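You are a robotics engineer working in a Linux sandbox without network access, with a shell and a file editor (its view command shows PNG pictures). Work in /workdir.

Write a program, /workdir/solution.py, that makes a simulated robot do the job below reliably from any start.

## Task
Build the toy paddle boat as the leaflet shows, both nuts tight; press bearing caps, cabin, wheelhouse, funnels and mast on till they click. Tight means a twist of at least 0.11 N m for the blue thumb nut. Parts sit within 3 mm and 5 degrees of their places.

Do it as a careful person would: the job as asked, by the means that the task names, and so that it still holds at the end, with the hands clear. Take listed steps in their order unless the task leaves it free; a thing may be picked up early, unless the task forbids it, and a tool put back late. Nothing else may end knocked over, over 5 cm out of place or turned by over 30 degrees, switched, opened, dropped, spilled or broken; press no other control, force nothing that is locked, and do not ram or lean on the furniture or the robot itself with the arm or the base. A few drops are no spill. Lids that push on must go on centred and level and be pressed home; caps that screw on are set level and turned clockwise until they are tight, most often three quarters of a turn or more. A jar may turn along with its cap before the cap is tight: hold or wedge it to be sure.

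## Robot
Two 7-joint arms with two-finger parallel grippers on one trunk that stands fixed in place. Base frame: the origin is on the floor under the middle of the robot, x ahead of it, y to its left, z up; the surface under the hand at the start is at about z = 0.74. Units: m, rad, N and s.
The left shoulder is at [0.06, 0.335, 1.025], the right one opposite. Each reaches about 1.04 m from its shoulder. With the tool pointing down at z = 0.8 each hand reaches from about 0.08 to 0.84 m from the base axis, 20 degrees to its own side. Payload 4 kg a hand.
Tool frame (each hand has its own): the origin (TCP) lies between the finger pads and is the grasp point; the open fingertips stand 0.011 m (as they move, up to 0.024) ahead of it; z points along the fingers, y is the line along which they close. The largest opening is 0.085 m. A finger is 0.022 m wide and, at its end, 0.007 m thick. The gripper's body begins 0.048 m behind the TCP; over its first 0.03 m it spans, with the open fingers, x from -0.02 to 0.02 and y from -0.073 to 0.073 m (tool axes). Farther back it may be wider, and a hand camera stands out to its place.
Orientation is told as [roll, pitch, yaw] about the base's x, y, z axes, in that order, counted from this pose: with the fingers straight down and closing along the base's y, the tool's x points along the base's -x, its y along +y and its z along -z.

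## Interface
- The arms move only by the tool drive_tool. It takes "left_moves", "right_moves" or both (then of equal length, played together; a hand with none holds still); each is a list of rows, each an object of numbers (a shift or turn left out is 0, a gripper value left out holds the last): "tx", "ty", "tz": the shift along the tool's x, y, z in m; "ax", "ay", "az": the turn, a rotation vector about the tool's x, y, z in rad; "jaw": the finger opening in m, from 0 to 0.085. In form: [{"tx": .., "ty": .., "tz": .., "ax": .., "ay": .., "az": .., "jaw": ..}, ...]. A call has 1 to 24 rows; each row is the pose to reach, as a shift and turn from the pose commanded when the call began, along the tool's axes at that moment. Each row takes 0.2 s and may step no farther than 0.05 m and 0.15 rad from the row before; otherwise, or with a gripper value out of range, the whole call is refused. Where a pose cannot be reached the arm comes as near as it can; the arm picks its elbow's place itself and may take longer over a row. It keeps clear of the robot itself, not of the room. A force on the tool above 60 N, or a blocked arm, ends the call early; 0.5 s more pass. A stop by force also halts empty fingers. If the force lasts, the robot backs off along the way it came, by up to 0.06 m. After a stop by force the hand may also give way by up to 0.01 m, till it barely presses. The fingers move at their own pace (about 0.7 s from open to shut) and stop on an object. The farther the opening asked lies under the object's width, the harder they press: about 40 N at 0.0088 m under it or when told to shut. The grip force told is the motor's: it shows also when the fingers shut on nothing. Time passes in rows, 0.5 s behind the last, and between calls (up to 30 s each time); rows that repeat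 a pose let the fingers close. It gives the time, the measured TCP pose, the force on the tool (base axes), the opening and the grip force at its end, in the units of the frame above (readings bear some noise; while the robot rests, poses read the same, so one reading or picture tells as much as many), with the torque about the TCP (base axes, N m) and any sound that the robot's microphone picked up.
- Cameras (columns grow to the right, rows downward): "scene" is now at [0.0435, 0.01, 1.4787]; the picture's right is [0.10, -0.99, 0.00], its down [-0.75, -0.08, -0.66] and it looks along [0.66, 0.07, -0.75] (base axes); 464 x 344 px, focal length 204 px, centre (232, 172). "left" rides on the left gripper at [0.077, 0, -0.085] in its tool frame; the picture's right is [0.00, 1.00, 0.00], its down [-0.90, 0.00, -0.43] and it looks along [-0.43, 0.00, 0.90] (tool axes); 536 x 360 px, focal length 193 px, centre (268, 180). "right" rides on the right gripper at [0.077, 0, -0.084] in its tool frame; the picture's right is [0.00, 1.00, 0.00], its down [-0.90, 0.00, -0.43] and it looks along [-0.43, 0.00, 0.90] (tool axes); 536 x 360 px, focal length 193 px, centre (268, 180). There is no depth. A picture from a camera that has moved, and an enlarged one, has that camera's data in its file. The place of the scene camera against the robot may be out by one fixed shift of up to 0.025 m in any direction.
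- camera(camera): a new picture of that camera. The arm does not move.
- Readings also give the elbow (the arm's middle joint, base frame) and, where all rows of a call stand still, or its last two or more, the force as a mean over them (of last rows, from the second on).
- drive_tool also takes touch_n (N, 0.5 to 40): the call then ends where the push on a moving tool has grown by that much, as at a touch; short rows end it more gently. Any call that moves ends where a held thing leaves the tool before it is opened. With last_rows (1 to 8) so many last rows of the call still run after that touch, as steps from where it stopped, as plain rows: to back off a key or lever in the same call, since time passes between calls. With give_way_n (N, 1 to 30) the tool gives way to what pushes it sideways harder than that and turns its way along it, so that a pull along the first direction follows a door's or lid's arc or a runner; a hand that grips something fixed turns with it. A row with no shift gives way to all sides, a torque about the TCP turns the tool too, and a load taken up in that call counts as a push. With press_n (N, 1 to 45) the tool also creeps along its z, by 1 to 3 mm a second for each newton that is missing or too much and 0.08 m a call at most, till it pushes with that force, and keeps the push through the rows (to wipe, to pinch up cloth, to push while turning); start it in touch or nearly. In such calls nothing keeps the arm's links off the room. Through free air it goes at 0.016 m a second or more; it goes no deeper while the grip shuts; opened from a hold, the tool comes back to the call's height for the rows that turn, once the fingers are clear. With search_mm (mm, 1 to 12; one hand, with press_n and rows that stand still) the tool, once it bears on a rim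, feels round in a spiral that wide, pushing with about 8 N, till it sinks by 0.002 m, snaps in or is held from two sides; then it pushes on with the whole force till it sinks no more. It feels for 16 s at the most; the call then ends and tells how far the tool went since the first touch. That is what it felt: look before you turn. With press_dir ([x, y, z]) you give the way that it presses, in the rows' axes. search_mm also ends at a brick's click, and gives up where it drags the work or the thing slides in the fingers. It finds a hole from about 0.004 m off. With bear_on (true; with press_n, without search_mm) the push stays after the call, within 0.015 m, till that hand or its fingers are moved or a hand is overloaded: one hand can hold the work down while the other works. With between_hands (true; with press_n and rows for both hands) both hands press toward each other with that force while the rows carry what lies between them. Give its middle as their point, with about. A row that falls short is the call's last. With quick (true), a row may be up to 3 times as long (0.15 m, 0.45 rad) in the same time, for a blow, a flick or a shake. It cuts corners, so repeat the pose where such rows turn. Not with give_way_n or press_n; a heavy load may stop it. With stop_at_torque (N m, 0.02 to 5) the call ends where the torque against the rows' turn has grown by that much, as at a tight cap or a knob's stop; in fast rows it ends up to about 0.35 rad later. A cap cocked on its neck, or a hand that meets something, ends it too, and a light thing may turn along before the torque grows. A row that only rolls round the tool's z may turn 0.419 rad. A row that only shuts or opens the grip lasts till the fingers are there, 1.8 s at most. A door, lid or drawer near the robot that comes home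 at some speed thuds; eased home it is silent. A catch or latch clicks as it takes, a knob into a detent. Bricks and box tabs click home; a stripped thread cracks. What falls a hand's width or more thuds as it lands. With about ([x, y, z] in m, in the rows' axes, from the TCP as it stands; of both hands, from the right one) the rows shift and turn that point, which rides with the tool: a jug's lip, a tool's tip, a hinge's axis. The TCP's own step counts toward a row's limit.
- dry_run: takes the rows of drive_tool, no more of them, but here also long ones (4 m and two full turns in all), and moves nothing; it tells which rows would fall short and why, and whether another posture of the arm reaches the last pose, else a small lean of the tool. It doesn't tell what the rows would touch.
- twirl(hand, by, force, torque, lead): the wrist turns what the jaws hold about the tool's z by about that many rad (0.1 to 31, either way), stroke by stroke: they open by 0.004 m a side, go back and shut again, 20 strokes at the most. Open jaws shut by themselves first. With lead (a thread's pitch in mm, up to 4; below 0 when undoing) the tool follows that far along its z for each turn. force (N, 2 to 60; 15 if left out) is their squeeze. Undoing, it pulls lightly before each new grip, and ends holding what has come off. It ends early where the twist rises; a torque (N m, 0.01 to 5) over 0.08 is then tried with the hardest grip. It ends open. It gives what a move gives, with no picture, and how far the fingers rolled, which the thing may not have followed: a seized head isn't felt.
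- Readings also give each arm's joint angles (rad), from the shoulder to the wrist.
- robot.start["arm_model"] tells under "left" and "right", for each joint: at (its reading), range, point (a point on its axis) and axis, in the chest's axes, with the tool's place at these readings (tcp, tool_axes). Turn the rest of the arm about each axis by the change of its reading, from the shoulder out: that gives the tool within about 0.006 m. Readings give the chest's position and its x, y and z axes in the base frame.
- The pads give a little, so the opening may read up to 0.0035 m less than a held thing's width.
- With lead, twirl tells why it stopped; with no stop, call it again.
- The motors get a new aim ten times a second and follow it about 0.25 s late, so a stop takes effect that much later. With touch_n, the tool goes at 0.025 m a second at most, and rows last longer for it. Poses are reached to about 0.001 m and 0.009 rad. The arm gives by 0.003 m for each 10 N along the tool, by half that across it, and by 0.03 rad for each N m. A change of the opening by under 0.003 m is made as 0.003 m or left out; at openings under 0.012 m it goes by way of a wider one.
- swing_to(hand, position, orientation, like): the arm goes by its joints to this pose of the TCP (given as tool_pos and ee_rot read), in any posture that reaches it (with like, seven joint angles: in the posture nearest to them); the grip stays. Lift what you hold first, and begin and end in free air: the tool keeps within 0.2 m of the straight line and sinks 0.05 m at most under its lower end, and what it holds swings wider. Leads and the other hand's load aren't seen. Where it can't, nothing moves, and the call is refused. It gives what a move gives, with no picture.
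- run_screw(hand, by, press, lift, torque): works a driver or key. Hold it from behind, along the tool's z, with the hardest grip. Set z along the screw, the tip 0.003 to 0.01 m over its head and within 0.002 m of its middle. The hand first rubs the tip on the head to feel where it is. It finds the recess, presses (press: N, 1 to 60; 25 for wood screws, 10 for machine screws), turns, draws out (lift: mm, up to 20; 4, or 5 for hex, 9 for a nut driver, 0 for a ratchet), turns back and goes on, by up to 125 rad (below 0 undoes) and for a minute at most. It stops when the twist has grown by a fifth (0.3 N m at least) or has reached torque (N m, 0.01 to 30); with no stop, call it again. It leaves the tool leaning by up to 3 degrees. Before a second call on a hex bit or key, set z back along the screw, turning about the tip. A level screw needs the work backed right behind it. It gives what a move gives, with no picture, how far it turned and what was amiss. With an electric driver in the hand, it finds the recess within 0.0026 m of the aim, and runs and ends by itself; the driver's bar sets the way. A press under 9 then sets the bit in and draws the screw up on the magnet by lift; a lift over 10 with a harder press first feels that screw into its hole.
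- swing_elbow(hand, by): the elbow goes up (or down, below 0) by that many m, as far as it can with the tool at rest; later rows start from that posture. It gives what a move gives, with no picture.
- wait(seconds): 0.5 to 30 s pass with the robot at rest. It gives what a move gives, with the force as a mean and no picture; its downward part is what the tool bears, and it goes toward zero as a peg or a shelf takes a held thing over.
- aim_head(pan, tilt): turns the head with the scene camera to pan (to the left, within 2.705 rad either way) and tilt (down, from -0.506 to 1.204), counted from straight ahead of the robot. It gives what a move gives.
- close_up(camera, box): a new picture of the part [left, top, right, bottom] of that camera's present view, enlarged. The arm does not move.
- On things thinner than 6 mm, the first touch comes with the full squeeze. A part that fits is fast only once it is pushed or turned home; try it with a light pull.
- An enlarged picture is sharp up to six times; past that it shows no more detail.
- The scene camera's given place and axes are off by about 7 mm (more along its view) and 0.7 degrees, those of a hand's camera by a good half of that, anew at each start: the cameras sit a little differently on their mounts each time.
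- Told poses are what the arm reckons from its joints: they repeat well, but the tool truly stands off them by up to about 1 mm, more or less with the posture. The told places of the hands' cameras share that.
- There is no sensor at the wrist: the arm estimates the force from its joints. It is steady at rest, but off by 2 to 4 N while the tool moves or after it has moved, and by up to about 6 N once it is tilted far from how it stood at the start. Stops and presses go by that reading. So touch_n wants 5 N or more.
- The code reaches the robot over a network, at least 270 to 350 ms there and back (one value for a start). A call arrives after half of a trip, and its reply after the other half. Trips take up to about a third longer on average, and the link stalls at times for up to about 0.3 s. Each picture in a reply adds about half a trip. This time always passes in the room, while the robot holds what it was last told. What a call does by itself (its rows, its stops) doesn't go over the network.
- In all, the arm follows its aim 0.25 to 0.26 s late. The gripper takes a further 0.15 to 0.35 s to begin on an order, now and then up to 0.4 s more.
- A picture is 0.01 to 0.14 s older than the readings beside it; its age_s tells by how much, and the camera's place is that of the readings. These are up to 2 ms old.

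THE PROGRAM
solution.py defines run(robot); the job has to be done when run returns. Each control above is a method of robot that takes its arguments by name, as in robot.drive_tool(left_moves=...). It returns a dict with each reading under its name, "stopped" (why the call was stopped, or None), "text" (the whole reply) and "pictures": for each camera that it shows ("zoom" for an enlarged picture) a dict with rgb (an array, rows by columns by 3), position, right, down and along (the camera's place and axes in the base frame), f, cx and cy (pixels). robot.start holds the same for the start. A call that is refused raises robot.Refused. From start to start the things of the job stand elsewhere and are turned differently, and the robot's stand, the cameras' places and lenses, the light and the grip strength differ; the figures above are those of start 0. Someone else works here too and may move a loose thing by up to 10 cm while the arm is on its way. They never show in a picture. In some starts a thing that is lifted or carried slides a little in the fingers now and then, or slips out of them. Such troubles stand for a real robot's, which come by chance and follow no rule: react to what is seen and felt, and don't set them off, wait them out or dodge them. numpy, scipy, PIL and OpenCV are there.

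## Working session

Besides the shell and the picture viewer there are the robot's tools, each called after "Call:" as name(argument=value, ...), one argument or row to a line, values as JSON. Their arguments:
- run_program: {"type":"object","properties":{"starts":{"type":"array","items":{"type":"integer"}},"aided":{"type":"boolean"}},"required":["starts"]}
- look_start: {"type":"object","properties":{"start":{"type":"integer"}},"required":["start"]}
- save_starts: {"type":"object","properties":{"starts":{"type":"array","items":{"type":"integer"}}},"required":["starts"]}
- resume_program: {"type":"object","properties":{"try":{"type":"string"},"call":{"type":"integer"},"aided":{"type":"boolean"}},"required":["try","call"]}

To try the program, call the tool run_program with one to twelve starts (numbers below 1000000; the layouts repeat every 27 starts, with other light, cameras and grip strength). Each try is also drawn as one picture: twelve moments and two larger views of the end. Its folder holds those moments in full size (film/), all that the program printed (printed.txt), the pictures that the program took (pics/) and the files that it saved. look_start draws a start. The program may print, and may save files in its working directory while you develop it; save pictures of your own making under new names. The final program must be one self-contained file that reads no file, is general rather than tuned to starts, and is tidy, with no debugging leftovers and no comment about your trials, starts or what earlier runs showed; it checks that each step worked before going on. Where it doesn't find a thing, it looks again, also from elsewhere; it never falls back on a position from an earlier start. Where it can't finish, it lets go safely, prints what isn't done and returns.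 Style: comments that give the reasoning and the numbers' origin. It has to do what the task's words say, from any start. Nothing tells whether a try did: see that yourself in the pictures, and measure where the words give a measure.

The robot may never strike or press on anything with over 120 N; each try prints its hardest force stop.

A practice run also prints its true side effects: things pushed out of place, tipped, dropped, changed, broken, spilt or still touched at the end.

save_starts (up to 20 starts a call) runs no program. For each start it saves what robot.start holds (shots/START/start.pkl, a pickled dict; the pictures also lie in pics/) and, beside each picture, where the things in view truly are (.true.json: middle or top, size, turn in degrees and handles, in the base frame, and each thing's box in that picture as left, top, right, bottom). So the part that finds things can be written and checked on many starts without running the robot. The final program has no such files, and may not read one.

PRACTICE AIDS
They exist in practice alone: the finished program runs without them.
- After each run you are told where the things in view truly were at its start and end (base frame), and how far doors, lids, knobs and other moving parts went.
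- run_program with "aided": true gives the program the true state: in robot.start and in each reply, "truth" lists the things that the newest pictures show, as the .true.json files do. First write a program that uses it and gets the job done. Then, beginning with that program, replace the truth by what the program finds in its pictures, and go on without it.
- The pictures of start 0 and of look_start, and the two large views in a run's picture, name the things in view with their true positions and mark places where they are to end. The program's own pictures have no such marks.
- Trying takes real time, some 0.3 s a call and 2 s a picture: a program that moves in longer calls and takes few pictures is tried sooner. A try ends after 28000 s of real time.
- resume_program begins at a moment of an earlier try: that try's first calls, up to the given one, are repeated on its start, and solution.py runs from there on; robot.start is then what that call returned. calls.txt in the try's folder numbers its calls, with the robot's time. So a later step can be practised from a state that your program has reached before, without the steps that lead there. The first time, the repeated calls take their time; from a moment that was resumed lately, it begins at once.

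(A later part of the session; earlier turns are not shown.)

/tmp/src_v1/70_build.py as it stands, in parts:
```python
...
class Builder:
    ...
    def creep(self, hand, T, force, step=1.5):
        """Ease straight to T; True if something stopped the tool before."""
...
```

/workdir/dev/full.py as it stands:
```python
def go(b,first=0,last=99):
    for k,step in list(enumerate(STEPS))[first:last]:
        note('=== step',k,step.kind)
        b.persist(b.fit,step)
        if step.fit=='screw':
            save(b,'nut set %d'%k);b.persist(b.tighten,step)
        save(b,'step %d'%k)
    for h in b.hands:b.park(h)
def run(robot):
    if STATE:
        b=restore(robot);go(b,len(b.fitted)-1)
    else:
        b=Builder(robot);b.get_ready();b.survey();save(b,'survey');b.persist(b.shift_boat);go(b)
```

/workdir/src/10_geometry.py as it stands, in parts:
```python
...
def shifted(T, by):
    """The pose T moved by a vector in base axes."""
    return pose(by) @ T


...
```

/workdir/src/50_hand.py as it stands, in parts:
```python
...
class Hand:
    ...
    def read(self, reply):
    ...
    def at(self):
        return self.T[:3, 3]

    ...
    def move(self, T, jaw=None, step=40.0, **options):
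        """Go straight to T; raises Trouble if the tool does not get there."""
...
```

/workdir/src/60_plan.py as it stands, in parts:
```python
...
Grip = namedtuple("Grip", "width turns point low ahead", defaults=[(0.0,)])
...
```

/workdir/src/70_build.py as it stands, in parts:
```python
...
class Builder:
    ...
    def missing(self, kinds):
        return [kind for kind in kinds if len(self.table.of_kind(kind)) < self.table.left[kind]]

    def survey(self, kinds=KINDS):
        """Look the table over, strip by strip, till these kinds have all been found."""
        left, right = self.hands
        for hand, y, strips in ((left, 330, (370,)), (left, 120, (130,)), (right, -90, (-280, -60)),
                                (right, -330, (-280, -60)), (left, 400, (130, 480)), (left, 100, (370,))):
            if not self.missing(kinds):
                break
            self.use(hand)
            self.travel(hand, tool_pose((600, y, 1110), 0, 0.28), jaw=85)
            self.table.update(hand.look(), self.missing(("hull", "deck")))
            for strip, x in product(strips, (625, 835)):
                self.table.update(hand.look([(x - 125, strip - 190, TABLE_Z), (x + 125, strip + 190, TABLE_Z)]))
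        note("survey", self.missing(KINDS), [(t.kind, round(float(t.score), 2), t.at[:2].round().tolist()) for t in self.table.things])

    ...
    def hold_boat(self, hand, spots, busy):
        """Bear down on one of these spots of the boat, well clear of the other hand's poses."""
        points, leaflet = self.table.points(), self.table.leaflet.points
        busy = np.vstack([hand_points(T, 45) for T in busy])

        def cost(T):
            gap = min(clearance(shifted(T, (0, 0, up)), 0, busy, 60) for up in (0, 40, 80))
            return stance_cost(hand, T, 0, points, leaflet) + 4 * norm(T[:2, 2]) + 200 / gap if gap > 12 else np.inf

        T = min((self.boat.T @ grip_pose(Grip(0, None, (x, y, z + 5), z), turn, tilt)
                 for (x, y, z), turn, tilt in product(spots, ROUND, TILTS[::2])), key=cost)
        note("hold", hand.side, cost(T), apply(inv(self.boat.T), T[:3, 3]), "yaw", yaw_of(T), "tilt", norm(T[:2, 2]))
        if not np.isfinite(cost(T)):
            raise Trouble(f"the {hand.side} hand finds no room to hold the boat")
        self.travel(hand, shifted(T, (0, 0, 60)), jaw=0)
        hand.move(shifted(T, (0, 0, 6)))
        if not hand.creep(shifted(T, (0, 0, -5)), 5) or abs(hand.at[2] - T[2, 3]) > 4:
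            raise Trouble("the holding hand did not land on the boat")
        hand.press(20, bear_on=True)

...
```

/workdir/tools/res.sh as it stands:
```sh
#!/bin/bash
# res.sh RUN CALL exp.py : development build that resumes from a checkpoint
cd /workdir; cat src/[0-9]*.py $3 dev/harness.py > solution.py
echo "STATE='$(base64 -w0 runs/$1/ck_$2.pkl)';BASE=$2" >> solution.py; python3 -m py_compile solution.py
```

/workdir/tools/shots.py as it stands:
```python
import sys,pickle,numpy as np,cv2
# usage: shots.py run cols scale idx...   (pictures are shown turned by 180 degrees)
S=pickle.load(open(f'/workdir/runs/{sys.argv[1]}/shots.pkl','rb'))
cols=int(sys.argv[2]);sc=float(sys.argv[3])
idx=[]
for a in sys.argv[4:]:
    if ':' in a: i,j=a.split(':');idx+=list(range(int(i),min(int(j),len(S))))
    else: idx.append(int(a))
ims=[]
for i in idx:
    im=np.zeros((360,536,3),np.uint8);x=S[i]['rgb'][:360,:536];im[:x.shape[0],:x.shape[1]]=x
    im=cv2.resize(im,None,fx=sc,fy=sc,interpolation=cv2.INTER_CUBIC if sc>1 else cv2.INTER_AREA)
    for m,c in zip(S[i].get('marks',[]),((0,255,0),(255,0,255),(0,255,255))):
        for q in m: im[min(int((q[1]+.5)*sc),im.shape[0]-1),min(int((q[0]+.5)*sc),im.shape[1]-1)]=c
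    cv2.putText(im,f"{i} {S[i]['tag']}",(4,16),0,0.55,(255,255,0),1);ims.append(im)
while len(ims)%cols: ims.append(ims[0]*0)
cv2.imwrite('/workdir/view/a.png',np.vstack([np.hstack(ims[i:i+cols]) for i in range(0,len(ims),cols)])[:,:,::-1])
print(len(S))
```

Call:
run_program(
  starts=[2,0,4,7,16,5],
  aided=true,
)

```text
start 2: the program ran to its end; ended at 427 s after 231 calls; force stops 0; side effects: boat keeper0 is still touched; picture: runs/019_start2/film.png
truly, at the start (base frame, m): red boat hull middle [0.67, 0.065, 0.767], turned -103.0 degrees; steel ballast weight middle [0.592, 0.254, 0.75], turned -86.0 degrees; steel ballast weight middle [0.643, 0.347, 0.75], turned -86.0 degrees; orange float block middle [0.583, 0.412, 0.754], turned -80.0 degrees; yellow paddle wheel middle [0.676, 0.274, 0.766], turned -83.0 degrees; cream deck middle [0.799, -0.216, 0.747], turned -104.0 degrees; green sailor middle [0.567, -0.202, 0.758], turned -99.0 degrees; purple sailor middle [0.55, -0.276, 0.758], turned -98.0 degrees; orange life ring middle [0.582, -0.151, 0.745], turned -82.0 degrees; black bearing cap middle [0.663, 0.424, 0.746], turned -83.0 degrees; black bearing cap middle [0.713, 0.357, 0.746], turned -77.0 degrees; blue thumb nut middle [0.687, -0.139, 0.749], turned -72.0 degrees; blue thumb nut middle [0.698, -0.181, 0.749], turned -107.0 degrees; white cabin middle [0.796, 0.266, 0.761], turned -103.0 degrees; blue wheelhouse middle [0.836, 0.415, 0.757], turned -144.0 degrees; red funnel middle [0.647, -0.278, 0.759], turned -62.0 degrees
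truly, at the end (base frame, m): red boat hull middle [0.67, 0.065, 0.767], turned -103.0 degrees; steel ballast weight middle [0.642, 0.039, 0.754], turned -99.0 degrees; steel ballast weight middle [0.685, 0.029, 0.754], turned -84.0 degrees; orange float block middle [0.675, 0.082, 0.758], turned -103.0 degrees; yellow paddle wheel middle [0.695, 0.176, 0.771], turned -103.0 degrees; cream deck middle [0.799, -0.216, 0.747], turned -104.0 degrees; green sailor middle [0.567, -0.202, 0.758], turned -99.0 degrees; purple sailor middle [0.55, -0.276, 0.758], turned -98.0 degrees; orange life ring middle [0.582, -0.151, 0.745], turned -82.0 degrees; black bearing cap middle [0.732, 0.169, 0.82], turned -103.0 degrees; black bearing cap middle [0.713, 0.357, 0.746], turned -77.0 degrees; blue thumb nut middle [0.687, -0.139, 0.749], turned -72.0 degrees; blue thumb nut middle [0.698, -0.181, 0.749], turned -107.0 degrees; white cabin middle [0.796, 0.266, 0.761], turned -103.0 degrees; blue wheelhouse middle [0.836, 0.415, 0.757], turned -144.0 degrees; red funnel middle [0.647, -0.278, 0.759], turned -62.0 degrees
Trying again: the right hand finds no room to hold the boat.
Trying again: the right hand finds no room to hold the boat.
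Trying again: the right hand finds no room to hold the boat.
547, in persist
    return action(*arguments)
  File "solution.py", line 1465, in fit
    self.hold_boat(holder, [(68, 0, FLOOR)], [view(0), hand.T])
    ~~~~~~~~~~~~~~^^^^^^^^^^^^^^^^^^^^^^^^^^^^^^^^^^^^^^^^^^^^^
  File "solution.py", line 1273, in hold_boat
    raise Trouble(f"the {hand.side} hand finds no room to hold the boat")
<run_path>.Trouble: the right hand finds no room to hold the boat

start 0: the program ran to its end; ended at 462 s after 243 calls; force stops 0; side effects: boat keeper1 is still touched; picture: runs/019_start0/film.png
truly, at the start (base frame, m): red boat hull middle [0.728, 0.087, 0.767], turned -74.0 degrees; steel ballast weight middle [0.59, 0.256, 0.75], turned -108.0 degrees; steel ballast weight middle [0.573, 0.33, 0.75], turned -107.0 degrees; orange float block middle [0.675, 0.457, 0.754], turned -58.0 degrees; yellow paddle wheel middle [0.668, 0.304, 0.766], turned -80.0 degrees; cream deck middle [0.87, -0.263, 0.747], turned -92.0 degrees; green sailor middle [0.626, -0.22, 0.758], turned -110.0 degrees; purple sailor middle [0.586, -0.188, 0.758], turned -70.0 degrees; orange life ring middle [0.582, -0.018, 0.745], turned -80.0 degrees; black bearing cap middle [0.649, 0.393, 0.746], turned -65.0 degrees; black bearing cap middle [0.704, 0.387, 0.746], turned -87.0 degrees; blue thumb nut middle [0.723, -0.087, 0.749], turned -63.0 degrees; blue thumb nut middle [0.689, -0.226, 0.749], turned -72.0 degrees; white cabin middle [0.798, 0.317, 0.761], turned -76.0 degrees; blue wheelhouse middle [0.789, 0.444, 0.757], turned -106.0 degrees; red funnel middle [0.767, -0.162, 0.759], turned -72.0 degrees
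truly, at the end (base frame, m): red boat hull middle [0.649, 0.056, 0.767], turned -74.0 degrees; steel ballast weight middle [0.637, 0.019, 0.754], turned -92.0 degrees; steel ballast weight middle [0.679, 0.032, 0.754], turned -76.0 degrees; orange float block middle [0.644, 0.073, 0.758], turned -74.0 degrees; yellow paddle wheel middle [0.618, 0.165, 0.771], turned -73.0 degrees; cream deck middle [0.87, -0.263, 0.747], turned -92.0 degrees; green sailor middle [0.626, -0.22, 0.758], turned -110.0 degrees; purple sailor middle [0.586, -0.188, 0.758], turned -70.0 degrees; orange life ring middle [0.582, -0.018, 0.745], turned -80.0 degrees; black bearing cap middle [0.649, 0.393, 0.746], turned -65.0 degrees; black bearing cap middle [0.652, 0.176, 0.819], turned -74.0 degrees; blue thumb nut middle [0.723, -0.087, 0.749], turned -63.0 degrees; blue thumb nut middle [0.689, -0.226, 0.749], turned -72.0 degrees; white cabin middle [0.798, 0.317, 0.761], turned -76.0 degrees; blue wheelhouse middle [0.789, 0.444, 0.757], turned -106.0 degrees; red funnel middle [0.767, -0.162, 0.759], turned -72.0 degrees
Trying again: the right hand finds no room to hold the boat.
Trying again: the right hand finds no room to hold the boat.
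Trying again: the right hand finds no room to hold the boat.
547, in persist
    return action(*arguments)
  File "solution.py", line 1465, in fit
    self.hold_boat(holder, [(68, 0, FLOOR)], [view(0), hand.T])
    ~~~~~~~~~~~~~~^^^^^^^^^^^^^^^^^^^^^^^^^^^^^^^^^^^^^^^^^^^^^
  File "solution.py", line 1273, in hold_boat
    raise Trouble(f"the {hand.side} hand finds no room to hold the boat")
<run_path>.Trouble: the right hand finds no room to hold the boat

start 4: the program ran to its end; ended at 534 s after 276 calls; force stops 0; side effects: boat keeper1 is still touched; picture: runs/019_start4/film.png
truly, at the start (base frame, m): red boat hull middle [0.746, 0.077, 0.767], turned -112.0 degrees; steel ballast weight middle [0.581, 0.218, 0.75], turned -96.0 degrees; steel ballast weight middle [0.566, 0.279, 0.75], turned -107.0 degrees; orange float block middle [0.699, 0.464, 0.754], turned -72.0 degrees; yellow paddle wheel middle [0.661, 0.291, 0.766], turned -57.0 degrees; cream deck middle [0.803, -0.276, 0.747], turned -87.0 degrees; green sailor middle [0.608, -0.18, 0.758], turned -121.0 degrees; purple sailor middle [0.568, -0.209, 0.758], turned -106.0 degrees; orange life ring middle [0.642, -0.11, 0.745], turned -96.0 degrees; black bearing cap middle [0.665, 0.391, 0.746], turned -96.0 degrees; black bearing cap middle [0.762, 0.432, 0.746], turned -88.0 degrees; blue thumb nut middle [0.709, -0.146, 0.749], turned -128.0 degrees; blue thumb nut middle [0.694, -0.217, 0.749], turned -65.0 degrees; white cabin middle [0.845, 0.285, 0.761], turned -98.0 degrees; blue wheelhouse middle [0.764, 0.327, 0.757], turned -81.0 degrees; red funnel middle [0.656, -0.283, 0.759], turned -89.0 degrees
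truly, at the end (base frame, m): red boat hull middle [0.637, 0.075, 0.767], turned -119.0 degrees; steel ballast weight middle [0.641, 0.036, 0.754], turned -96.0 degrees; steel ballast weight middle [0.603, 0.058, 0.754], turned -152.0 degrees; orange float block middle [0.647, 0.091, 0.758], turned 61.0 degrees; yellow paddle wheel middle [0.693, 0.174, 0.771], turned 61.0 degrees; cream deck middle [0.803, -0.276, 0.747], turned -87.0 degrees; green sailor middle [0.608, -0.18, 0.758], turned -121.0 degrees; purple sailor middle [0.568, -0.209, 0.758], turned -106.0 degrees; orange life ring middle [0.642, -0.11, 0.745], turned -96.0 degrees; black bearing cap middle [0.665, 0.391, 0.746], turned -96.0 degrees; black bearing cap middle [0.726, 0.157, 0.818], turned -119.0 degrees; blue thumb nut middle [0.709, -0.146, 0.749], turned -128.0 degrees; blue thumb nut middle [0.694, -0.217, 0.749], turned -65.0 degrees; white cabin middle [0.845, 0.285, 0.761], turned -98.0 degrees; blue wheelhouse middle [0.764, 0.327, 0.757], turned -81.0 degrees; red funnel middle [0.656, -0.283, 0.759], turned -89.0 degrees
Trying again: the right hand finds no room to hold the boat.
Trying again: the right hand finds no room to hold the boat.
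Trying again: the right hand finds no room to hold the boat.
547, in persist
    return action(*arguments)
  File "solution.py", line 1465, in fit
    self.hold_boat(holder, [(68, 0, FLOOR)], [view(0), hand.T])
    ~~~~~~~~~~~~~~^^^^^^^^^^^^^^^^^^^^^^^^^^^^^^^^^^^^^^^^^^^^^
  File "solution.py", line 1273, in hold_boat
    raise Trouble(f"the {hand.side} hand finds no room to hold the boat")
<run_path>.Trouble: the right hand finds no room to hold the boat

start 7: the program ran to its end; ended at 538 s after 269 calls; force stops 0; side effects: boat keeper1 is still touched; picture: runs/019_start7/film.png
truly, at the start (base frame, m): red boat hull middle [0.744, 0.06, 0.767], turned -82.0 degrees; steel ballast weight middle [0.561, 0.22, 0.75], turned -59.0 degrees; steel ballast weight middle [0.567, 0.315, 0.75], turned -57.0 degrees; orange float block middle [0.615, 0.441, 0.754], turned -109.0 degrees; yellow paddle wheel middle [0.683, 0.258, 0.766], turned -76.0 degrees; cream deck middle [0.819, -0.26, 0.747], turned -87.0 degrees; green sailor middle [0.697, -0.197, 0.758], turned -87.0 degrees; purple sailor middle [0.61, -0.179, 0.758], turned -100.0 degrees; orange life ring middle [0.637, -0.078, 0.745], turned -103.0 degrees; black bearing cap middle [0.722, 0.434, 0.746], turned -84.0 degrees; black bearing cap middle [0.644, 0.336, 0.746], turned -88.0 degrees; blue thumb nut middle [0.605, -0.007, 0.749], turned -57.0 degrees; blue thumb nut middle [0.585, -0.082, 0.749], turned -87.0 degrees; white cabin middle [0.794, 0.3, 0.761], turned -72.0 degrees; blue wheelhouse middle [0.848, 0.399, 0.757], turned -74.0 degrees; red funnel middle [0.694, -0.248, 0.759], turned -97.0 degrees
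truly, at the end (base frame, m): red boat hull middle [0.678, 0.028, 0.767], turned -65.0 degrees; steel ballast weight middle [0.712, 0.008, 0.754], turned -51.0 degrees; steel ballast weight middle [0.672, -0.01, 0.754], turned -32.0 degrees; orange float block middle [0.67, 0.044, 0.758], turned 115.0 degrees; yellow paddle wheel middle [0.63, 0.131, 0.771], turned -65.0 degrees; cream deck middle [0.819, -0.26, 0.747], turned -87.0 degrees; green sailor middle [0.697, -0.197, 0.758], turned -87.0 degrees; purple sailor middle [0.61, -0.179, 0.758], turned -100.0 degrees; orange life ring middle [0.637, -0.078, 0.745], turned -103.0 degrees; black bearing cap middle [0.722, 0.434, 0.746], turned -84.0 degrees; black bearing cap middle [0.665, 0.147, 0.818], turned -65.0 degrees; blue thumb nut middle [0.605, -0.007, 0.749], turned -57.0 degrees; blue thumb nut middle [0.585, -0.082, 0.749], turned -87.0 degrees; white cabin middle [0.794, 0.3, 0.761], turned -72.0 degrees; blue wheelhouse middle [0.848, 0.399, 0.757], turned -74.0 degrees; red funnel middle [0.694, -0.248, 0.759], turned -97.0 degrees
Trying again: the fingers did not close on the weight.
Trying again: the right hand finds no room to hold the boat.
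Trying again: the right hand finds no room to hold the boat.
Trying again: the right hand finds no room to hold the boat.
547, in persist
    return action(*arguments)
  File "solution.py", line 1465, in fit
    self.hold_boat(holder, [(68, 0, FLOOR)], [view(0), hand.T])
    ~~~~~~~~~~~~~~^^^^^^^^^^^^^^^^^^^^^^^^^^^^^^^^^^^^^^^^^^^^^
  File "solution.py", line 1273, in hold_boat
    raise Trouble(f"the {hand.side} hand finds no room to hold the boat")
<run_path>.Trouble: the right hand finds no room to hold the boat

start 16: the program ran to its end; ended at 480 s after 245 calls; force stops 0; side effects: boat keeper1 is still touched; picture: runs/019_start16/film.png
truly, at the start (base frame, m): red boat hull middle [0.681, 0.073, 0.767], turned -105.0 degrees; steel ballast weight middle [0.615, 0.257, 0.75], turned -64.0 degrees; steel ballast weight middle [0.613, 0.34, 0.75], turned -86.0 degrees; orange float block middle [0.594, 0.411, 0.754], turned -80.0 degrees; yellow paddle wheel middle [0.719, 0.311, 0.766], turned -90.0 degrees; cream deck middle [0.885, -0.269, 0.747], turned -56.0 degrees; green sailor middle [0.708, -0.204, 0.758], turned -87.0 degrees; purple sailor middle [0.739, -0.134, 0.758], turned -125.0 degrees; orange life ring middle [0.583, -0.158, 0.745], turned -126.0 degrees; black bearing cap middle [0.652, 0.377, 0.746], turned -98.0 degrees; blue thumb nut middle [0.672, -0.154, 0.749], turned -116.0 degrees; blue thumb nut middle [0.814, -0.07, 0.749], turned -79.0 degrees; white cabin middle [0.813, 0.294, 0.761], turned -73.0 degrees; blue wheelhouse middle [0.699, 0.436, 0.757], turned -94.0 degrees; red funnel middle [0.709, -0.264, 0.759], turned -71.0 degrees; red funnel middle [0.654, -0.282, 0.759], turned -128.0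 degrees
truly, at the end (base frame, m): red boat hull middle [0.627, 0.062, 0.767], turned -104.0 degrees; steel ballast weight middle [0.598, 0.037, 0.754], turned -78.0 degrees; steel ballast weight middle [0.64, 0.026, 0.754], turned -85.0 degrees; orange float block middle [0.631, 0.08, 0.758], turned -104.0 degrees; yellow paddle wheel middle [0.655, 0.173, 0.771], turned -105.0 degrees; cream deck middle [0.885, -0.269, 0.747], turned -56.0 degrees; green sailor middle [0.708, -0.204, 0.758], turned -87.0 degrees; purple sailor middle [0.739, -0.134, 0.758], turned -125.0 degrees; orange life ring middle [0.583, -0.158, 0.745], turned -126.0 degrees; black bearing cap middle [0.772, 0.409, 0.746], turned -67.0 degrees; black bearing cap middle [0.688, 0.165, 0.818], turned -104.0 degrees; blue thumb nut middle [0.672, -0.154, 0.749], turned -116.0 degrees; blue thumb nut middle [0.814, -0.07, 0.749], turned -79.0 degrees; white cabin middle [0.813, 0.294, 0.761], turned -73.0 degrees; blue wheelhouse middle [0.699, 0.436, 0.757], turned -94.0 degrees; red funnel middle [0.709, -0.264, 0.759], turned -71.0 degrees
Trying again: the right hand finds no room to hold the boat.
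Trying again: the right hand finds no room to hold the boat.
Trying again: the right hand finds no room to hold the boat.
547, in persist
    return action(*arguments)
  File "solution.py", line 1465, in fit
    self.hold_boat(holder, [(68, 0, FLOOR)], [view(0), hand.T])
    ~~~~~~~~~~~~~~^^^^^^^^^^^^^^^^^^^^^^^^^^^^^^^^^^^^^^^^^^^^^
  File "solution.py", line 1273, in hold_boat
    raise Trouble(f"the {hand.side} hand finds no room to hold the boat")
<run_path>.Trouble: the right hand finds no room to hold the boat

start 5: the program ran to its end; ended at 443 s after 251 calls; force stops 0; side effects: boat keeper0 is still touched; picture: runs/019_start5/film.png
truly, at the start (base frame, m): red boat hull middle [0.699, 0.088, 0.767], turned -63.0 degrees; steel ballast weight middle [0.563, 0.276, 0.75], turned -118.0 degrees; steel ballast weight middle [0.602, 0.348, 0.75], turned -90.0 degrees; orange float block middle [0.584, 0.451, 0.754], turned -96.0 degrees; yellow paddle wheel middle [0.681, 0.282, 0.766], turned -99.0 degrees; cream deck middle [0.786, -0.208, 0.747], turned -97.0 degrees; green sailor middle [0.553, -0.13, 0.758], turned -74.0 degrees; purple sailor middle [0.679, -0.15, 0.758], turned -92.0 degrees; orange life ring middle [0.633, -0.142, 0.745], turned -99.0 degrees; black bearing cap middle [0.666, 0.409, 0.746], turned -88.0 degrees; black bearing cap middle [0.746, 0.408, 0.746], turned -75.0 degrees; blue thumb nut middle [0.657, -0.089, 0.749], turned -84.0 degrees; blue thumb nut middle [0.678, -0.193, 0.749], turned -98.0 degrees; white cabin middle [0.802, 0.318, 0.761], turned -48.0 degrees; blue wheelhouse middle [0.896, 0.377, 0.757], turned -72.0 degrees; red funnel middle [0.673, -0.249, 0.759], turned -113.0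 degrees
truly, at the end (base frame, m): red boat hull middle [0.623, 0.09, 0.767], turned -89.0 degrees; steel ballast weight middle [0.601, 0.058, 0.754], turned -132.0 degrees; steel ballast weight middle [0.646, 0.058, 0.754], turned -74.0 degrees; orange float block middle [0.623, 0.108, 0.758], turned 91.0 degrees; yellow paddle wheel middle [0.621, 0.204, 0.771], turned 91.0 degrees; cream deck middle [0.786, -0.208, 0.747], turned -97.0 degrees; green sailor middle [0.553, -0.13, 0.758], turned -74.0 degrees; purple sailor middle [0.679, -0.15, 0.758], turned -92.0 degrees; orange life ring middle [0.633, -0.142, 0.745], turned -99.0 degrees; black bearing cap middle [0.655, 0.207, 0.818], turned -89.0 degrees; black bearing cap middle [0.746, 0.408, 0.746], turned -75.0 degrees; blue thumb nut middle [0.657, -0.089, 0.749], turned -84.0 degrees; blue thumb nut middle [0.678, -0.193, 0.749], turned -98.0 degrees; white cabin middle [0.802, 0.318, 0.761], turned -48.0 degrees; blue wheelhouse middle [0.896, 0.377, 0.757], turned -72.0 degrees; red funnel middle [0.673, -0.249, 0.759], turned -113.0 degrees
Trying again: the fingers did not close on the cap.
Trying again: the right hand finds no room to hold the boat.
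Trying again: the right hand finds no room to hold the boat.
547, in persist
    return action(*arguments)
  File "solution.py", line 1465, in fit
    self.hold_boat(holder, [(68, 0, FLOOR)], [view(0), hand.T])
    ~~~~~~~~~~~~~~^^^^^^^^^^^^^^^^^^^^^^^^^^^^^^^^^^^^^^^^^^^^^
  File "solution.py", line 1273, in hold_boat
    raise Trouble(f"the {hand.side} hand finds no room to hold the boat")
<run_path>.Trouble: the right hand finds no room to hold the boat
```

```bash
cd /workdir; grep -h "^\*" runs/019_start7/log.txt | cut -c1-230 | head -62; grep -n -B12 "did not close" runs/019_start7/log.txt runs/019_start5/log.txt -h | cut -c1-200
```

```text
* survey [] [('hull', 0.53, [749.0, 33.0]), ('wheel', 0.56, [682.0, 258.0]), ('float', 0.62, [614.0, 440.0]), ('cap', 0.59, [721.0, 433.0]), ('cap', 0.74, [643.0, 336.0]), ('weight', 0.47, [560.0, 221.0]), ('weight', 0.51, [566.0,
* survey [] [('hull', 0.53, [749.0, 33.0]), ('wheel', 0.56, [682.0, 258.0]), ('float', 0.62, [614.0, 440.0]), ('cap', 0.59, [721.0, 433.0]), ('cap', 0.74, [643.0, 336.0]), ('weight', 0.47, [560.0, 221.0]), ('weight', 0.51, [566.0,
* spare [ 18.46 -41.5 ]
* berth [689.16   2.77 738.98] -1.136 [85.34 14.3 ]
* boat 0.935 [747.78  32.36 739.11] -1.438 [-1.38 -0.41  0.13] [-0.83  1.26]
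* boat 0.919 [688.94   3.19 739.32] -1.137 [-0.23  0.42  0.34] [-0.72  1.02]
* === step 0 weight
* survey [] [('hull', 0.53, [689.0, 3.0]), ('wheel', 0.56, [682.0, 258.0]), ('float', 0.62, [614.0, 440.0]), ('cap', 0.59, [721.0, 433.0]), ('cap', 0.74, [643.0, 336.0]), ('weight', 0.47, [560.0, 221.0]), ('weight', 0.51, [566.0, 
* plan weight right 6.82 24.0 36.0 tilt 0.296 yaw 0.785 0.957 relay False
* inspect weight [(0.823, array([ 0.7 , -0.04,  0.03]), 0.0)]
* TROUBLE the fingers did not close on the weight
* survey [] [('hull', 0.54, [690.0, 3.0]), ('wheel', 0.55, [682.0, 258.0]), ('float', 0.6, [614.0, 441.0]), ('cap', 0.57, [720.0, 434.0]), ('cap', 0.7, [642.0, 336.0]), ('weight', 0.51, [566.0, 315.0]), ('weight', 0.35, [608.0, 20
* survey [] [('hull', 0.54, [690.0, 3.0]), ('wheel', 0.55, [682.0, 258.0]), ('float', 0.6, [614.0, 441.0]), ('cap', 0.57, [720.0, 434.0]), ('cap', 0.7, [642.0, 336.0]), ('weight', 0.51, [566.0, 315.0]), ('weight', 0.35, [608.0, 20
* plan weight left 6.865 24.0 36.0 tilt 0.296 yaw -0.262 -0.087 relay False
* inspect weight [(0.781, array([ 0.29, -0.16, -0.11]), -0.0)]
* load weight 0.896 [ 0.28  0.01 -0.03] [1.19 0.27 0.  ] [0.15 0.13 0.14]
* load weight 0.558 [-5.32 -0.   -3.68] [ -0.09 225.38  -0.01] [0.77 0.24 0.55]
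* boat 0.88 [688.81   2.67 739.47] -1.135 [-1.36 -0.14  0.71] [0.08 0.45]
* load weight 0.956 [-0.04  0.01 -0.11] [0.38 0.28 0.  ] [0.15 0.1  0.33]
* load weight 0.659 [-5.56 -0.05 -1.27] [  0.1  253.13  -0.39] [0.25 0.14 0.55]
* fitted hull 0.865 [-0.09  0.05  0.03] [-0.18  0.18 -1.37]
* off [-0.26 -0.03  8.87] [ 1.35 -4.74  0.81]
* depth weight True [ 0.54 -0.13 -0.03]
* fitted weight 0.906 [ 0.61 -0.16  0.03] [-5.66 -8.17 -0.  ]
* === step 1 weight
* survey [] [('hull', 0.54, [689.0, 3.0]), ('wheel', 0.53, [683.0, 258.0]), ('float', 0.6, [614.0, 441.0]), ('cap', 0.57, [720.0, 434.0]), ('cap', 0.64, [643.0, 336.0]), ('weight', 0.51, [566.0, 315.0]), ('cabin', 0.53, [793.0, 30
* plan weight left 4.909 24.0 36.0 tilt 0.149 yaw 0.0 0.435 relay False
* inspect weight [(0.816, array([ 1.02,  0.12, -0.06]), -0.0)]
* load weight 0.935 [ 0.32  0.01 -0.03] [ 0.01  0.32 -0.  ] [0.16 0.13 0.14]
* load weight 0.935 [ 0.26  0.01 -0.15] [-0.02  0.94 -0.  ] [0.27 0.12 0.42]
* boat 0.838 [688.89   2.26 739.59] -1.137 [ 0.08 -0.41 -0.41] [-0.94  1.14]
* load weight 0.944 [-0.01  0.01  0.01] [-0.3   0.34  0.  ] [0.16 0.12 0.3 ]
* load weight 0.944 [-0.03  0.01 -0.01] [-0.27  1.    0.  ] [0.25 0.17 0.44]
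* fitted hull 0.719 [-0.03  0.47 -0.12] [0.16 0.22 0.9 ]
* off [0.37 0.16 8.83] [ 0.13 -1.55 -5.42]
* depth weight True [ 0.37 -0.04  0.13]
* fitted weight 0.894 [0.36 0.34 0.13] [-4.12  9.97  0.  ]
* === step 2 float
* survey [] [('hull', 0.54, [689.0, 2.0]), ('wheel', 0.53, [683.0, 258.0]), ('float', 0.56, [615.0, 441.0]), ('cap', 0.57, [720.0, 434.0]), ('cap', 0.7, [643.0, 336.0]), ('cabin', 0.53, [793.0, 300.0]), ('wheelhouse', 0.5, [845.0,
* plan float left 4.1 35.7 47.7 tilt 0.149 yaw 1.241 -1.137 relay False
* inspect float [(0.878, array([-0.  ,  0.16, -0.03]), 1.23)]
* load float 0.913 [-0.01  0.06 -0.06] [ 0.13  7.37 -0.19] [0.14 0.15 0.14]
* load float 0.893 [-0.29  0.03 -0.63] [-0.26 13.37  1.25] [0.14 0.18 0.39]
* boat 0.881 [689.04   2.82 738.92] -1.138 [ 0.15  0.56 -1.08] [ 0.11 -0.29]
* load float 0.961 [-0.06  0.01  0.21] [ 0.04 -5.01  0.38] [0.12 0.14 0.31]
* load float 0.904 [-0.21  0.01 -0.43] [ 0.93  8.51 -0.09] [0.15 0.18 0.44]
* fitted hull 0.849 [-0.29  0.22 -0.6 ] [-0.93 -0.51 -0.1 ]
* off [ 0.34  0.16 10.76] [ 0.84 -0.82  6.67]
* depth float True [0.24 0.06 0.56]
* fitted float 0.792 [ 0.4  -0.28  0.89] [-3.81 -4.79 -3.29]
* === step 3 wheel
* survey [] [('hull', 0.54, [689.0, 3.0]), ('wheel', 0.53, [683.0, 258.0]), ('cap', 0.54, [722.0, 433.0]), ('cap', 0.7, [643.0, 336.0]), ('cabin', 0.53, [793.0, 300.0]), ('wheelhouse', 0.5, [845.0, 399.0]), ('deck', 0.64, [821.0, 
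* plan wheel left 3.44 48.4 60.4 tilt 0.0 yaw -1.327 -1.138 relay False
* inspect wheel [(0.853, array([-0.08,  0.07, -0.19]), 1.82)]
* load wheel 0.814 [ 0.15 -0.01  0.11] [-1.69  0.03  3.59] [0.15 0.19 0.13]
* load wheel 0.781 [3.02 0.11 0.85] [  0.76 -97.8    0.67] [0.3  1.06 0.24]
* boat 0.893 [689.28   2.88 739.51] -1.137 [ 0.24  0.06 -0.49] [ 0.24 -0.22]
* load wheel 0.772 [0.15 0.02 0.37] [ 0.06  0.72 -1.51] [0.12 0.16 0.2 ]
* load wheel 0.776 [4.08 0.05 0.8 ] [   0.73 -143.37   -1.62] [0.48 1.   0.27]
* fitted hull 0.96 [ 0.05 -0.43 -0.16] [-0.68 -0.4  -0.39]
* off [-0.03 -0.12 12.85] [ 1.36 -4.1   2.11]
* depth wheel True [ 0.17 -0.02 -0.45]
54-* boat 0.919 [688.94   3.19 739.32] -1.137 [-0.23  0.42  0.34] [-0.72  1.02]
55-* === step 0 weight
56-* survey [] [('hull', 0.53, [689.0, 3.0]), ('wheel', 0.56, [682.0, 258.0]), ('float', 0.62, [614.0, 440.0]), ('cap', 0.59, [721.0, 433.0]), ('cap', 0.74, [643.0, 336.0]), ('weight', 0.47, [560.0, 2
57-* plan weight right 6.82 24.0 36.0 tilt 0.296 yaw 0.785 0.957 relay False
58-  #48 l drive n=13 d=[-379.2, -73.0, -238.2, -1127.7] -> [ 519.7  430.4 1009.8] F [0.0, 0.5, -0.8] Tz -0.01 w 8.0 0.2  
59-  #49 r drive n=18 d=[19.1, -646.7, 168.7, -771.0] jaw=0.06 -> [555.8 216.5 844.3] F [-1.0, -1.2, -2.0] Tz -0.27 w 60.4 0.1  
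60-  #50 picture 23 zoom 1.3
61-  #51 picture 24 zoom 6.0
62-* inspect weight [(0.823, array([ 0.7 , -0.04,  0.03]), 0.0)]
63-  #52 r drive n=3 d=[-15.5, 0.7, 51.8, -1.1] jaw=0.036 -> [556.5 216.2 789.8] F [-0.2, -0.4, -0.8] Tz -0.11 w 36.5 0.0  
64-  #53 r drive touch_n=7 n=5 d=[-4.5, 0.1, 15.2, 1.2] -> [556.8 216.5 773.9] F [-1.7, 0.3, -0.6] Tz -0.11 w 36.5 0.0  
65-  #54 r drive n=3 d=[0.0, 0.0, 0.0, 0.0] jaw=0.013 -> [556.9 216.6 774. ] F [-1.7, 0.3, -0.6] Tz -0.11 w 13.3 0.1  
66:* TROUBLE the fingers did not close on the weight
--
194-== checkpoint step 3 call 131
195-* === step 4 cap
196-* survey [] [('hull', 0.55, [623.0, 62.0]), ('deck', 0.53, [786.0, -206.0]), ('cap', 0.52, [746.0, 408.0]), ('cap', 0.59, [667.0, 409.0]), ('cabin', 0.53, [802.0, 317.0]), ('wheelhouse', 0.46, [89
197-* plan cap left 4.02 29.8 41.8 tilt 0.0 yaw 0.049 0.019 relay False
198-  #132 l drive n=13 d=[-204.9, -54.0, 12.3, -1600.2] jaw=0.06 -> [671.2 409.7 838.3] F [-2.1, 1.0, 0.3] Tz -0.08 w 60.7 0.1  
199-  #133 l drive n=2 d=[-0.1, -0.0, 2.6, 0.8] -> [671.5 409.4 835.4] F [-1.0, 1.3, 0.7] Tz -0.08 w 60.7 0.1  
200-  #134 picture 52 zoom 1.6
201-  #135 picture 53 zoom 6.0
202-* inspect cap [(0.884, array([-0.19, -0.  , -0.29]), 1.6)]
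203-  #136 l drive n=3 d=[-0.1, 0.2, 56.2, 18.6] jaw=0.0418 -> [670.8 409.4 779.6] F [-1.5, 0.0, 0.1] Tz -0.22 w 41.5 0.2  
204-  #137 l drive touch_n=7 n=5 d=[0.1, 0.0, 13.8, 1.4] -> [671.1 409.2 765.6] F [-0.7, 0.2, 0.2] Tz -0.16 w 41.5 0.1  
205-  #138 l drive n=3 d=[0.0, 0.0, 0.0, 0.0] jaw=0.0188 -> [671.2 409.2 765.8] F [-0.5, 0.3, 0.4] Tz -0.15 w 18.7 0.0  
206:* TROUBLE the fingers did not close on the cap
```

```bash
cd /workdir && python3 - <<'E'
def sub(f,a,b,n=1):
    s=open(f).read(); assert s.count(a)>=1,(f,a); open(f,'w').write(s.replace(a,b))
f='/workdir/src/70_build.py'
sub(f,'Grip(0, None, (x, y, z + 5), z), turn, tilt)','Grip(0, None, (x, y, z + 5), z + 3), turn, tilt)')
sub(f,'''        hand.move(shifted(T, (0, 0, 6)))
        if not hand.creep(shifted(T, (0, 0, -5)), 5) or abs(hand.at[2] - T[2, 3]) > 4:''','''        hand.move(shifted(T, (0, 0, 4)))
        if not hand.creep(shifted(T, (0, 0, -9)), 5) or hand.at[2] > T[2, 3] + 1:''')
sub(f,'''        left, right = self.hands
        for hand, y, strips''','''        if not self.missing(kinds): return  # dev
        left, right = self.hands
        for hand, y, strips''')
sub(f,'[(t.kind, round(float(t.score), 2), t.at[:2].round().tolist()) for t in self.table.things])','" ".join("%s:%.2f(%d,%d)" % (t.kind[:6], t.score, *t.at[:2]) for t in self.table.things))')
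E
grep "checkpoint" runs/019_start2/log.txt; N=$(grep "checkpoint step 3" runs/019_start2/log.txt | awk '{print $NF}'); tools/res.sh 019_start2 $N dev/full.py
```

```text
== checkpoint survey call 37
== checkpoint step 0 call 56
== checkpoint step 1 call 75
== checkpoint step 2 call 94
== checkpoint step 3 call 113
```

Call:
resume_program(
  try="019_start2",
  call=113,
  aided=true,
)

```text
start 2: the program ran to its end; ended at 507 s after 154 calls; force stops 0; side effects: boat hull is still touched; boat keeper0 is still touched; picture: runs/020_start2/film.png
truly, at the start (base frame, m): red boat hull middle [0.67, 0.065, 0.767], turned -103.0 degrees; steel ballast weight middle [0.592, 0.254, 0.75], turned -86.0 degrees; steel ballast weight middle [0.643, 0.347, 0.75], turned -86.0 degrees; orange float block middle [0.583, 0.412, 0.754], turned -80.0 degrees; yellow paddle wheel middle [0.676, 0.274, 0.766], turned -83.0 degrees; cream deck middle [0.799, -0.216, 0.747], turned -104.0 degrees; green sailor middle [0.567, -0.202, 0.758], turned -99.0 degrees; purple sailor middle [0.55, -0.276, 0.758], turned -98.0 degrees; orange life ring middle [0.582, -0.151, 0.745], turned -82.0 degrees; black bearing cap middle [0.663, 0.424, 0.746], turned -83.0 degrees; black bearing cap middle [0.713, 0.357, 0.746], turned -77.0 degrees; blue thumb nut middle [0.687, -0.139, 0.749], turned -72.0 degrees; blue thumb nut middle [0.698, -0.181, 0.749], turned -107.0 degrees; white cabin middle [0.796, 0.266, 0.761], turned -103.0 degrees; blue wheelhouse middle [0.836, 0.415, 0.757], turned -144.0 degrees; red funnel middle [0.647, -0.278, 0.759], turned -62.0 degrees
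truly, at the end (base frame, m): red boat hull middle [0.669, 0.066, 0.767], turned -102.0 degrees; steel ballast weight middle [0.641, 0.04, 0.754], turned -98.0 degrees; steel ballast weight middle [0.685, 0.03, 0.754], turned -83.0 degrees; orange float block middle [0.673, 0.083, 0.758], turned -102.0 degrees; yellow paddle wheel middle [0.693, 0.177, 0.771], turned -101.0 degrees; cream deck middle [0.799, -0.216, 0.747], turned -104.0 degrees; green sailor middle [0.567, -0.202, 0.758], turned -99.0 degrees; purple sailor middle [0.55, -0.276, 0.758], turned -98.0 degrees; orange life ring middle [0.582, -0.151, 0.745], turned -82.0 degrees; black bearing cap middle [0.737, 0.169, 0.787], turned -102.0 degrees; black bearing cap middle [0.713, 0.357, 0.746], turned -77.0 degrees; blue thumb nut middle [0.687, -0.139, 0.749], turned -72.0 degrees; blue thumb nut middle [0.698, -0.181, 0.749], turned -107.0 degrees; white cabin middle [0.796, 0.266, 0.761], turned -103.0 degrees; blue wheelhouse middle [0.836, 0.415, 0.757], turned -144.0 degrees; red funnel middle [0.647, -0.278, 0.759], turned -62.0 degrees
Trying again: the cap did not click.
Trying again: the right hand finds no room to hold the boat.
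Trying again: the right hand finds no room to hold the boat.
 1558, in go
    b.persist(b.fit,step)
    ~~~~~~~~~^^^^^^^^^^^^
  File "solution.py", line 1548, in persist
    return action(*arguments)
  File "solution.py", line 1477, in fit
    self.press_home(hand, step, seated)
    ~~~~~~~~~~~~~~~^^^^^^^^^^^^^^^^^^^^
  File "solution.py", line 1449, in press_home
    raise Trouble(f"the {step.kind} did not click")
<run_path>.Trouble: the cap did not click
```

```bash
cd /workdir; sed -n 1,62p runs/020_start2/log.txt | cut -c1-215; python3 tools/shots.py 020_start2 2 1.3 2 3 4
```

```text
* === step 4 cap
* plan cap left 5.942 29.8 41.8 tilt 0.149 yaw 0.12 -0.219 relay False
  #114 l drive n=15 d=[-235.6, 85.5, 10.4, -1909.7] jaw=0.06 -> [663.7 425.3 839.8] F [-0.3, 1.8, 1.5] Tz 0.17 w 60.9 0.1  
  #115 l drive n=2 d=[-0.2, 0.2, 2.4, 1.4] -> [663.5 425.1 837.1] F [-0.4, 1.4, 2.2] Tz 0.2 w 60.9 0.0  
  #116 picture 0 zoom 1.5
  #117 picture 1 zoom 6.0
* inspect cap [(0.681, array([ 0.47, -0.3 , -0.29]), 1.7)]
  #118 l drive n=3 d=[-7.8, 0.6, 56.0, -6.6] jaw=0.0418 -> [664.6 423.6 780.5] F [-0.5, 0.2, 2.1] Tz 0.16 w 41.6 0.1  
  #119 l drive touch_n=7 n=5 d=[-2.0, -0.3, 13.7, -2.0] -> [664.6 424.5 766.5] F [-1.2, 0.6, 3.6] Tz 0.26 w 41.6 0.0  
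  #120 l drive n=3 d=[0.0, 0.0, 0.0, 0.0] jaw=0.0188 -> [664.8 424.5 767. ] F [-1.2, 0.7, 3.9] Tz 0.26 w 30.1 56.0  
  #121 picture 2 zoom 6.0
* load cap 0.803 [-0.28  0.04 -0.07] [-0.03  1.35 -0.36] [0.17 0.29 0.15]
* load cap 0.873 [-1.46 -0.   -2.35] [ -0.05 -20.86   0.5 ] [0.33 0.24 0.58]
  #122 l drive n=3 d=[11.1, -0.0, -71.9, -0.5] -> [664.5 424.7 840.2] F [1.6, -0.2, 0.9] Tz 0.04 w 30.1 56.1  
  #123 l drive n=8 d=[32.6, 263.1, 5.4, 342.3] -> [731.3 167.8 839.2] F [0.2, 1.0, 1.2] Tz 0.09 w 30.1 56.2  
  #124 picture 3 zoom 1.8
* boat 0.798 [664.28  37.17 739.13] -1.792 [-0.07 -0.18 -0.87] [ 1.79 -1.57]
* hold right 6.424 [68.    0.   31.12] yaw -1.268 tilt 0.0
  #125 r drive n=13 d=[111.9, -400.9, 186.9, 1267.4] jaw=0.0 -> [649.4 -28.8 833.6] F [-0.2, -0.1, 0.6] Tz 0.0 w 0.0 42.6  
  #126 r drive n=2 d=[0.1, 0.1, 3.3, 1.1] -> [649.3 -29.1 830.3] F [0.1, -0.2, 0.5] Tz 0.07 w 0.0 42.5  
  #127 r drive n=3 d=[-0.0, 0.0, 55.7, 1.1] -> [649.  -28.9 774.8] F [0.8, 0.5, 0.0] Tz -0.17 w 0.0 42.8  
  #128 r drive touch_n=5 n=10 d=[0.1, -0.1, 12.9, -2.5] -> [649.2 -29.5 767.1] F [0.4, -0.2, 1.4] Tz -0.24 w 0.0 42.4 stopped in row 9 (right hand): the force on the tool changed 
  #129 r drive press_n=20 bear_on=True n=6 d=[0.0, 0.0, 0.0, 0.0] -> [650.4 -28.7 767.1] F [-4.2, -3.2, 21.7] Tz -0.25 w 0.0 45.6  
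  #130 l drive n=2 d=[-0.8, 0.2, 6.5, 2.7] -> [730.5 168.  833.6] F [-0.4, 1.1, 2.2] Tz 0.18 w 30.1 55.1  
  #131 picture 4 zoom 5.7
* load cap 0.617 [-0.   -0.   -0.22] [-0.54  0.14 -1.16] [0.19 0.15 0.33]
* load cap 0.938 [-1.39 -0.01 -4.32] [  -0.41 -190.29    1.  ] [0.35 0.22 0.59]
* fitted hull 0.805 [0.77 1.19 0.05] [ 0.21 -0.28  7.61]
  #132 l drive n=3 d=[6.3, -1.5, 6.2, -6.8] -> [738.6 167.3 828.5] F [-0.8, -1.1, 1.2] Tz -0.12 w 30.1 55.9  
  #133 l drive n=2 d=[0.3, -0.1, 11.2, 0.2] -> [738.2 167.7 816.9] F [0.3, 0.8, 3.5] Tz 0.18 w 30.1 55.5  
* off [-0.16  0.07  8.49] [-3.67 -5.05  0.53]
  #134 l drive touch_n=5 n=10 d=[0.5, 0.0, 12.5, 0.2] -> [738.6 167.4 809.6] F [-0.3, 2.3, 3.6] Tz 0.14 w 30.1 55.9 stopped in row 10 (left hand): the force on the tool changed 
* depth cap True [ 0.24 -0.23  1.19]
  #135 l drive press_n=10 n=6 d=[0.0, 0.0, 0.0, 0.0] -> [739.6 167.4 809.6] F [-0.1, 1.8, 10.0] Tz 0.0 w 30.1 56.2  
* press cap 10 [ 1.24 -0.23  1.19]
  #136 l drive press_n=16 n=6 d=[0.0, 0.0, 0.0, 0.0] -> [739.6 167.4 809.6] F [0.0, 1.5, 15.6] Tz 0.0 w 30.1 55.8  
* press cap 16 [ 1.24 -0.23  1.19]
  #137 l drive press_n=23 n=6 d=[0.0, 0.0, 0.0, 0.0] -> [740.4 167.2 809.5] F [-0.2, 1.9, 22.9] Tz -0.01 w 30.1 55.4  
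* press cap 23 [ 2.04 -0.43  1.09]
  #138 l drive press_n=30 n=6 d=[0.0, 0.0, 0.0, 0.0] -> [741.9 166.8 808.1] F [0.6, 1.8, 29.5] Tz 0.03 w 30.1 56.0  
* press cap 30 [ 3.54 -0.83 -0.31]
  #139 l drive press_n=38 n=6 d=[0.0, 0.0, 0.0, 0.0] -> [741.7 167.4 801.4] F [4.1, -0.7, 32.7] Tz 0.24 w 30.1 55.9  
* press cap 38 [ 3.34 -0.23 -7.01]
  #140 l drive press_n=45 n=6 d=[0.0, 0.0, 0.0, 0.0] -> [741.5 167.8 801.5] F [0.2, 0.9, 5.7] Tz 0.17 w 30.1 56.1 stopped in row 6 (left hand): the arm was blocked; the comma ['stops so far: 1']
* press cap 45 [ 3.14  0.17 -6.91]
  #141 l drive press_n=2 n=6 d=[0.0, 0.0, 0.0, 0.0] -> [742.9 167.9 802.9] F [0.3, 0.6, 2.2] Tz 0.13 w 30.1 55.6  ['stops so far: 1']
* TROUBLE the cap did not click
  #142 l drive n=3 d=[0.0, 0.0, 0.0, 0.0] -> [742.8 167.9 802.8] F [0.3, 0.6, 2.1] Tz 0.12 w 30.1 56.7  ['stops so far: 1']
  #143 l drive n=2 d=[-0.3, 0.1, -24.9, 0.0] -> [743.2 167.4 827. ] F [-0.8, -1.0, 2.4] Tz 0.1 w 30.1 55.7  ['stops so far: 1']
  #144 l drive n=2 d=[0.2, 0.3, -15.4, 0.0] -> [743.6 167.8 842.5] F [0.5, -0.8, 1.7] Tz -0.05 w 30.1 56.3  ['stops so far: 1']
  #145 l drive n=8 d=[-122.6, -237.6, 0.2, -336.8] -> [672.6 425.2 843.6] F [0.1, 1.0, 2.5] Tz 0.05 w 30.1 55.6  ['stops so far: 1']
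  #146 l drive n=3 d=[2.1, -0.0, 60.9, 0.1] -> [671.7 425.  782.4] F [-0.6, 0.0, 2.3] Tz -0.1 w 30.1 55.9  ['stops so far: 1']
  #147 l drive touch_n=5 n=12 d=[0.9, -0.1, 16.1, -0.7] -> [672.1 425.3 766.3] F [-1.1, 0.1, 3.8] Tz -0.02 w 30.1 55.7  ['stops so far: 1']
  #148 l drive n=3 d=[0.0, 0.0, 0.0, 0.0] jaw=0.03509999999999999 -> [672.  425.2 766.3] F [-1.1, 0.5, 3.6] Tz -0.02 w 34.7 0.0  ['stops so far: 1']
  #149 l drive n=3 d=[-1.9, 0.1, -45.0, -0.2] -> [672.  425.2 811.7] F [-2.1, 1.8, 2.7] Tz 0.03 w 34.7 0.0  ['stops so far: 1']
  #150 r drive n=3 d=[0.0, 0.0, 0.0, 0.0] -> [650.6 -28.3 767.1] F [-2.0, -1.5, 21.1] Tz -0.18 w 0.0 46.1  ['stops so far: 1']
  #151 r drive n=3 d=[-0.3, -1.0, -70.0, -3.0] -> [648.6 -29.7 822.3] F [1.1, -0.1, -0.7] Tz 0.04 w 0.0 42.8  ['stops so far: 1']
  #152 r drive n=2 d=[-0.7, -2.4, -14.8, -2.0] -> [650.2 -28.6 836.3] F [1.6, -0.3, 0.3] Tz -0.06 w 0.0 42.6  ['stops so far: 1']
  #153 l drive n=8 d=[-157.2, -24.8, -193.0, 129.5] -> [ 520.8  430.1 1011.1] F [-0.9, 2.8, 3.4] Tz 0.07 w 34.7 0.0  ['stops so far: 1']
  #154 r drive n=13 d=[342.9, 243.0, -177.8, -1263.9] -> [ 519.6 -430.4 1008.9] F [1.7, 0.5, 1.4] Tz -0.19 w 0.0 42.5  ['stops so far: 1']
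  #155 l drive n=6 d=[89.1, 100.2, -91.0, 0.3] jaw=0.085 -> [ 601.2  329.9 1110.4] F [-0.2, 0.9, 1.5] Tz -0.08 w 85.1 0.0  ['stops so far: 1']
  #156 picture 5 zoom 1.0
51
```

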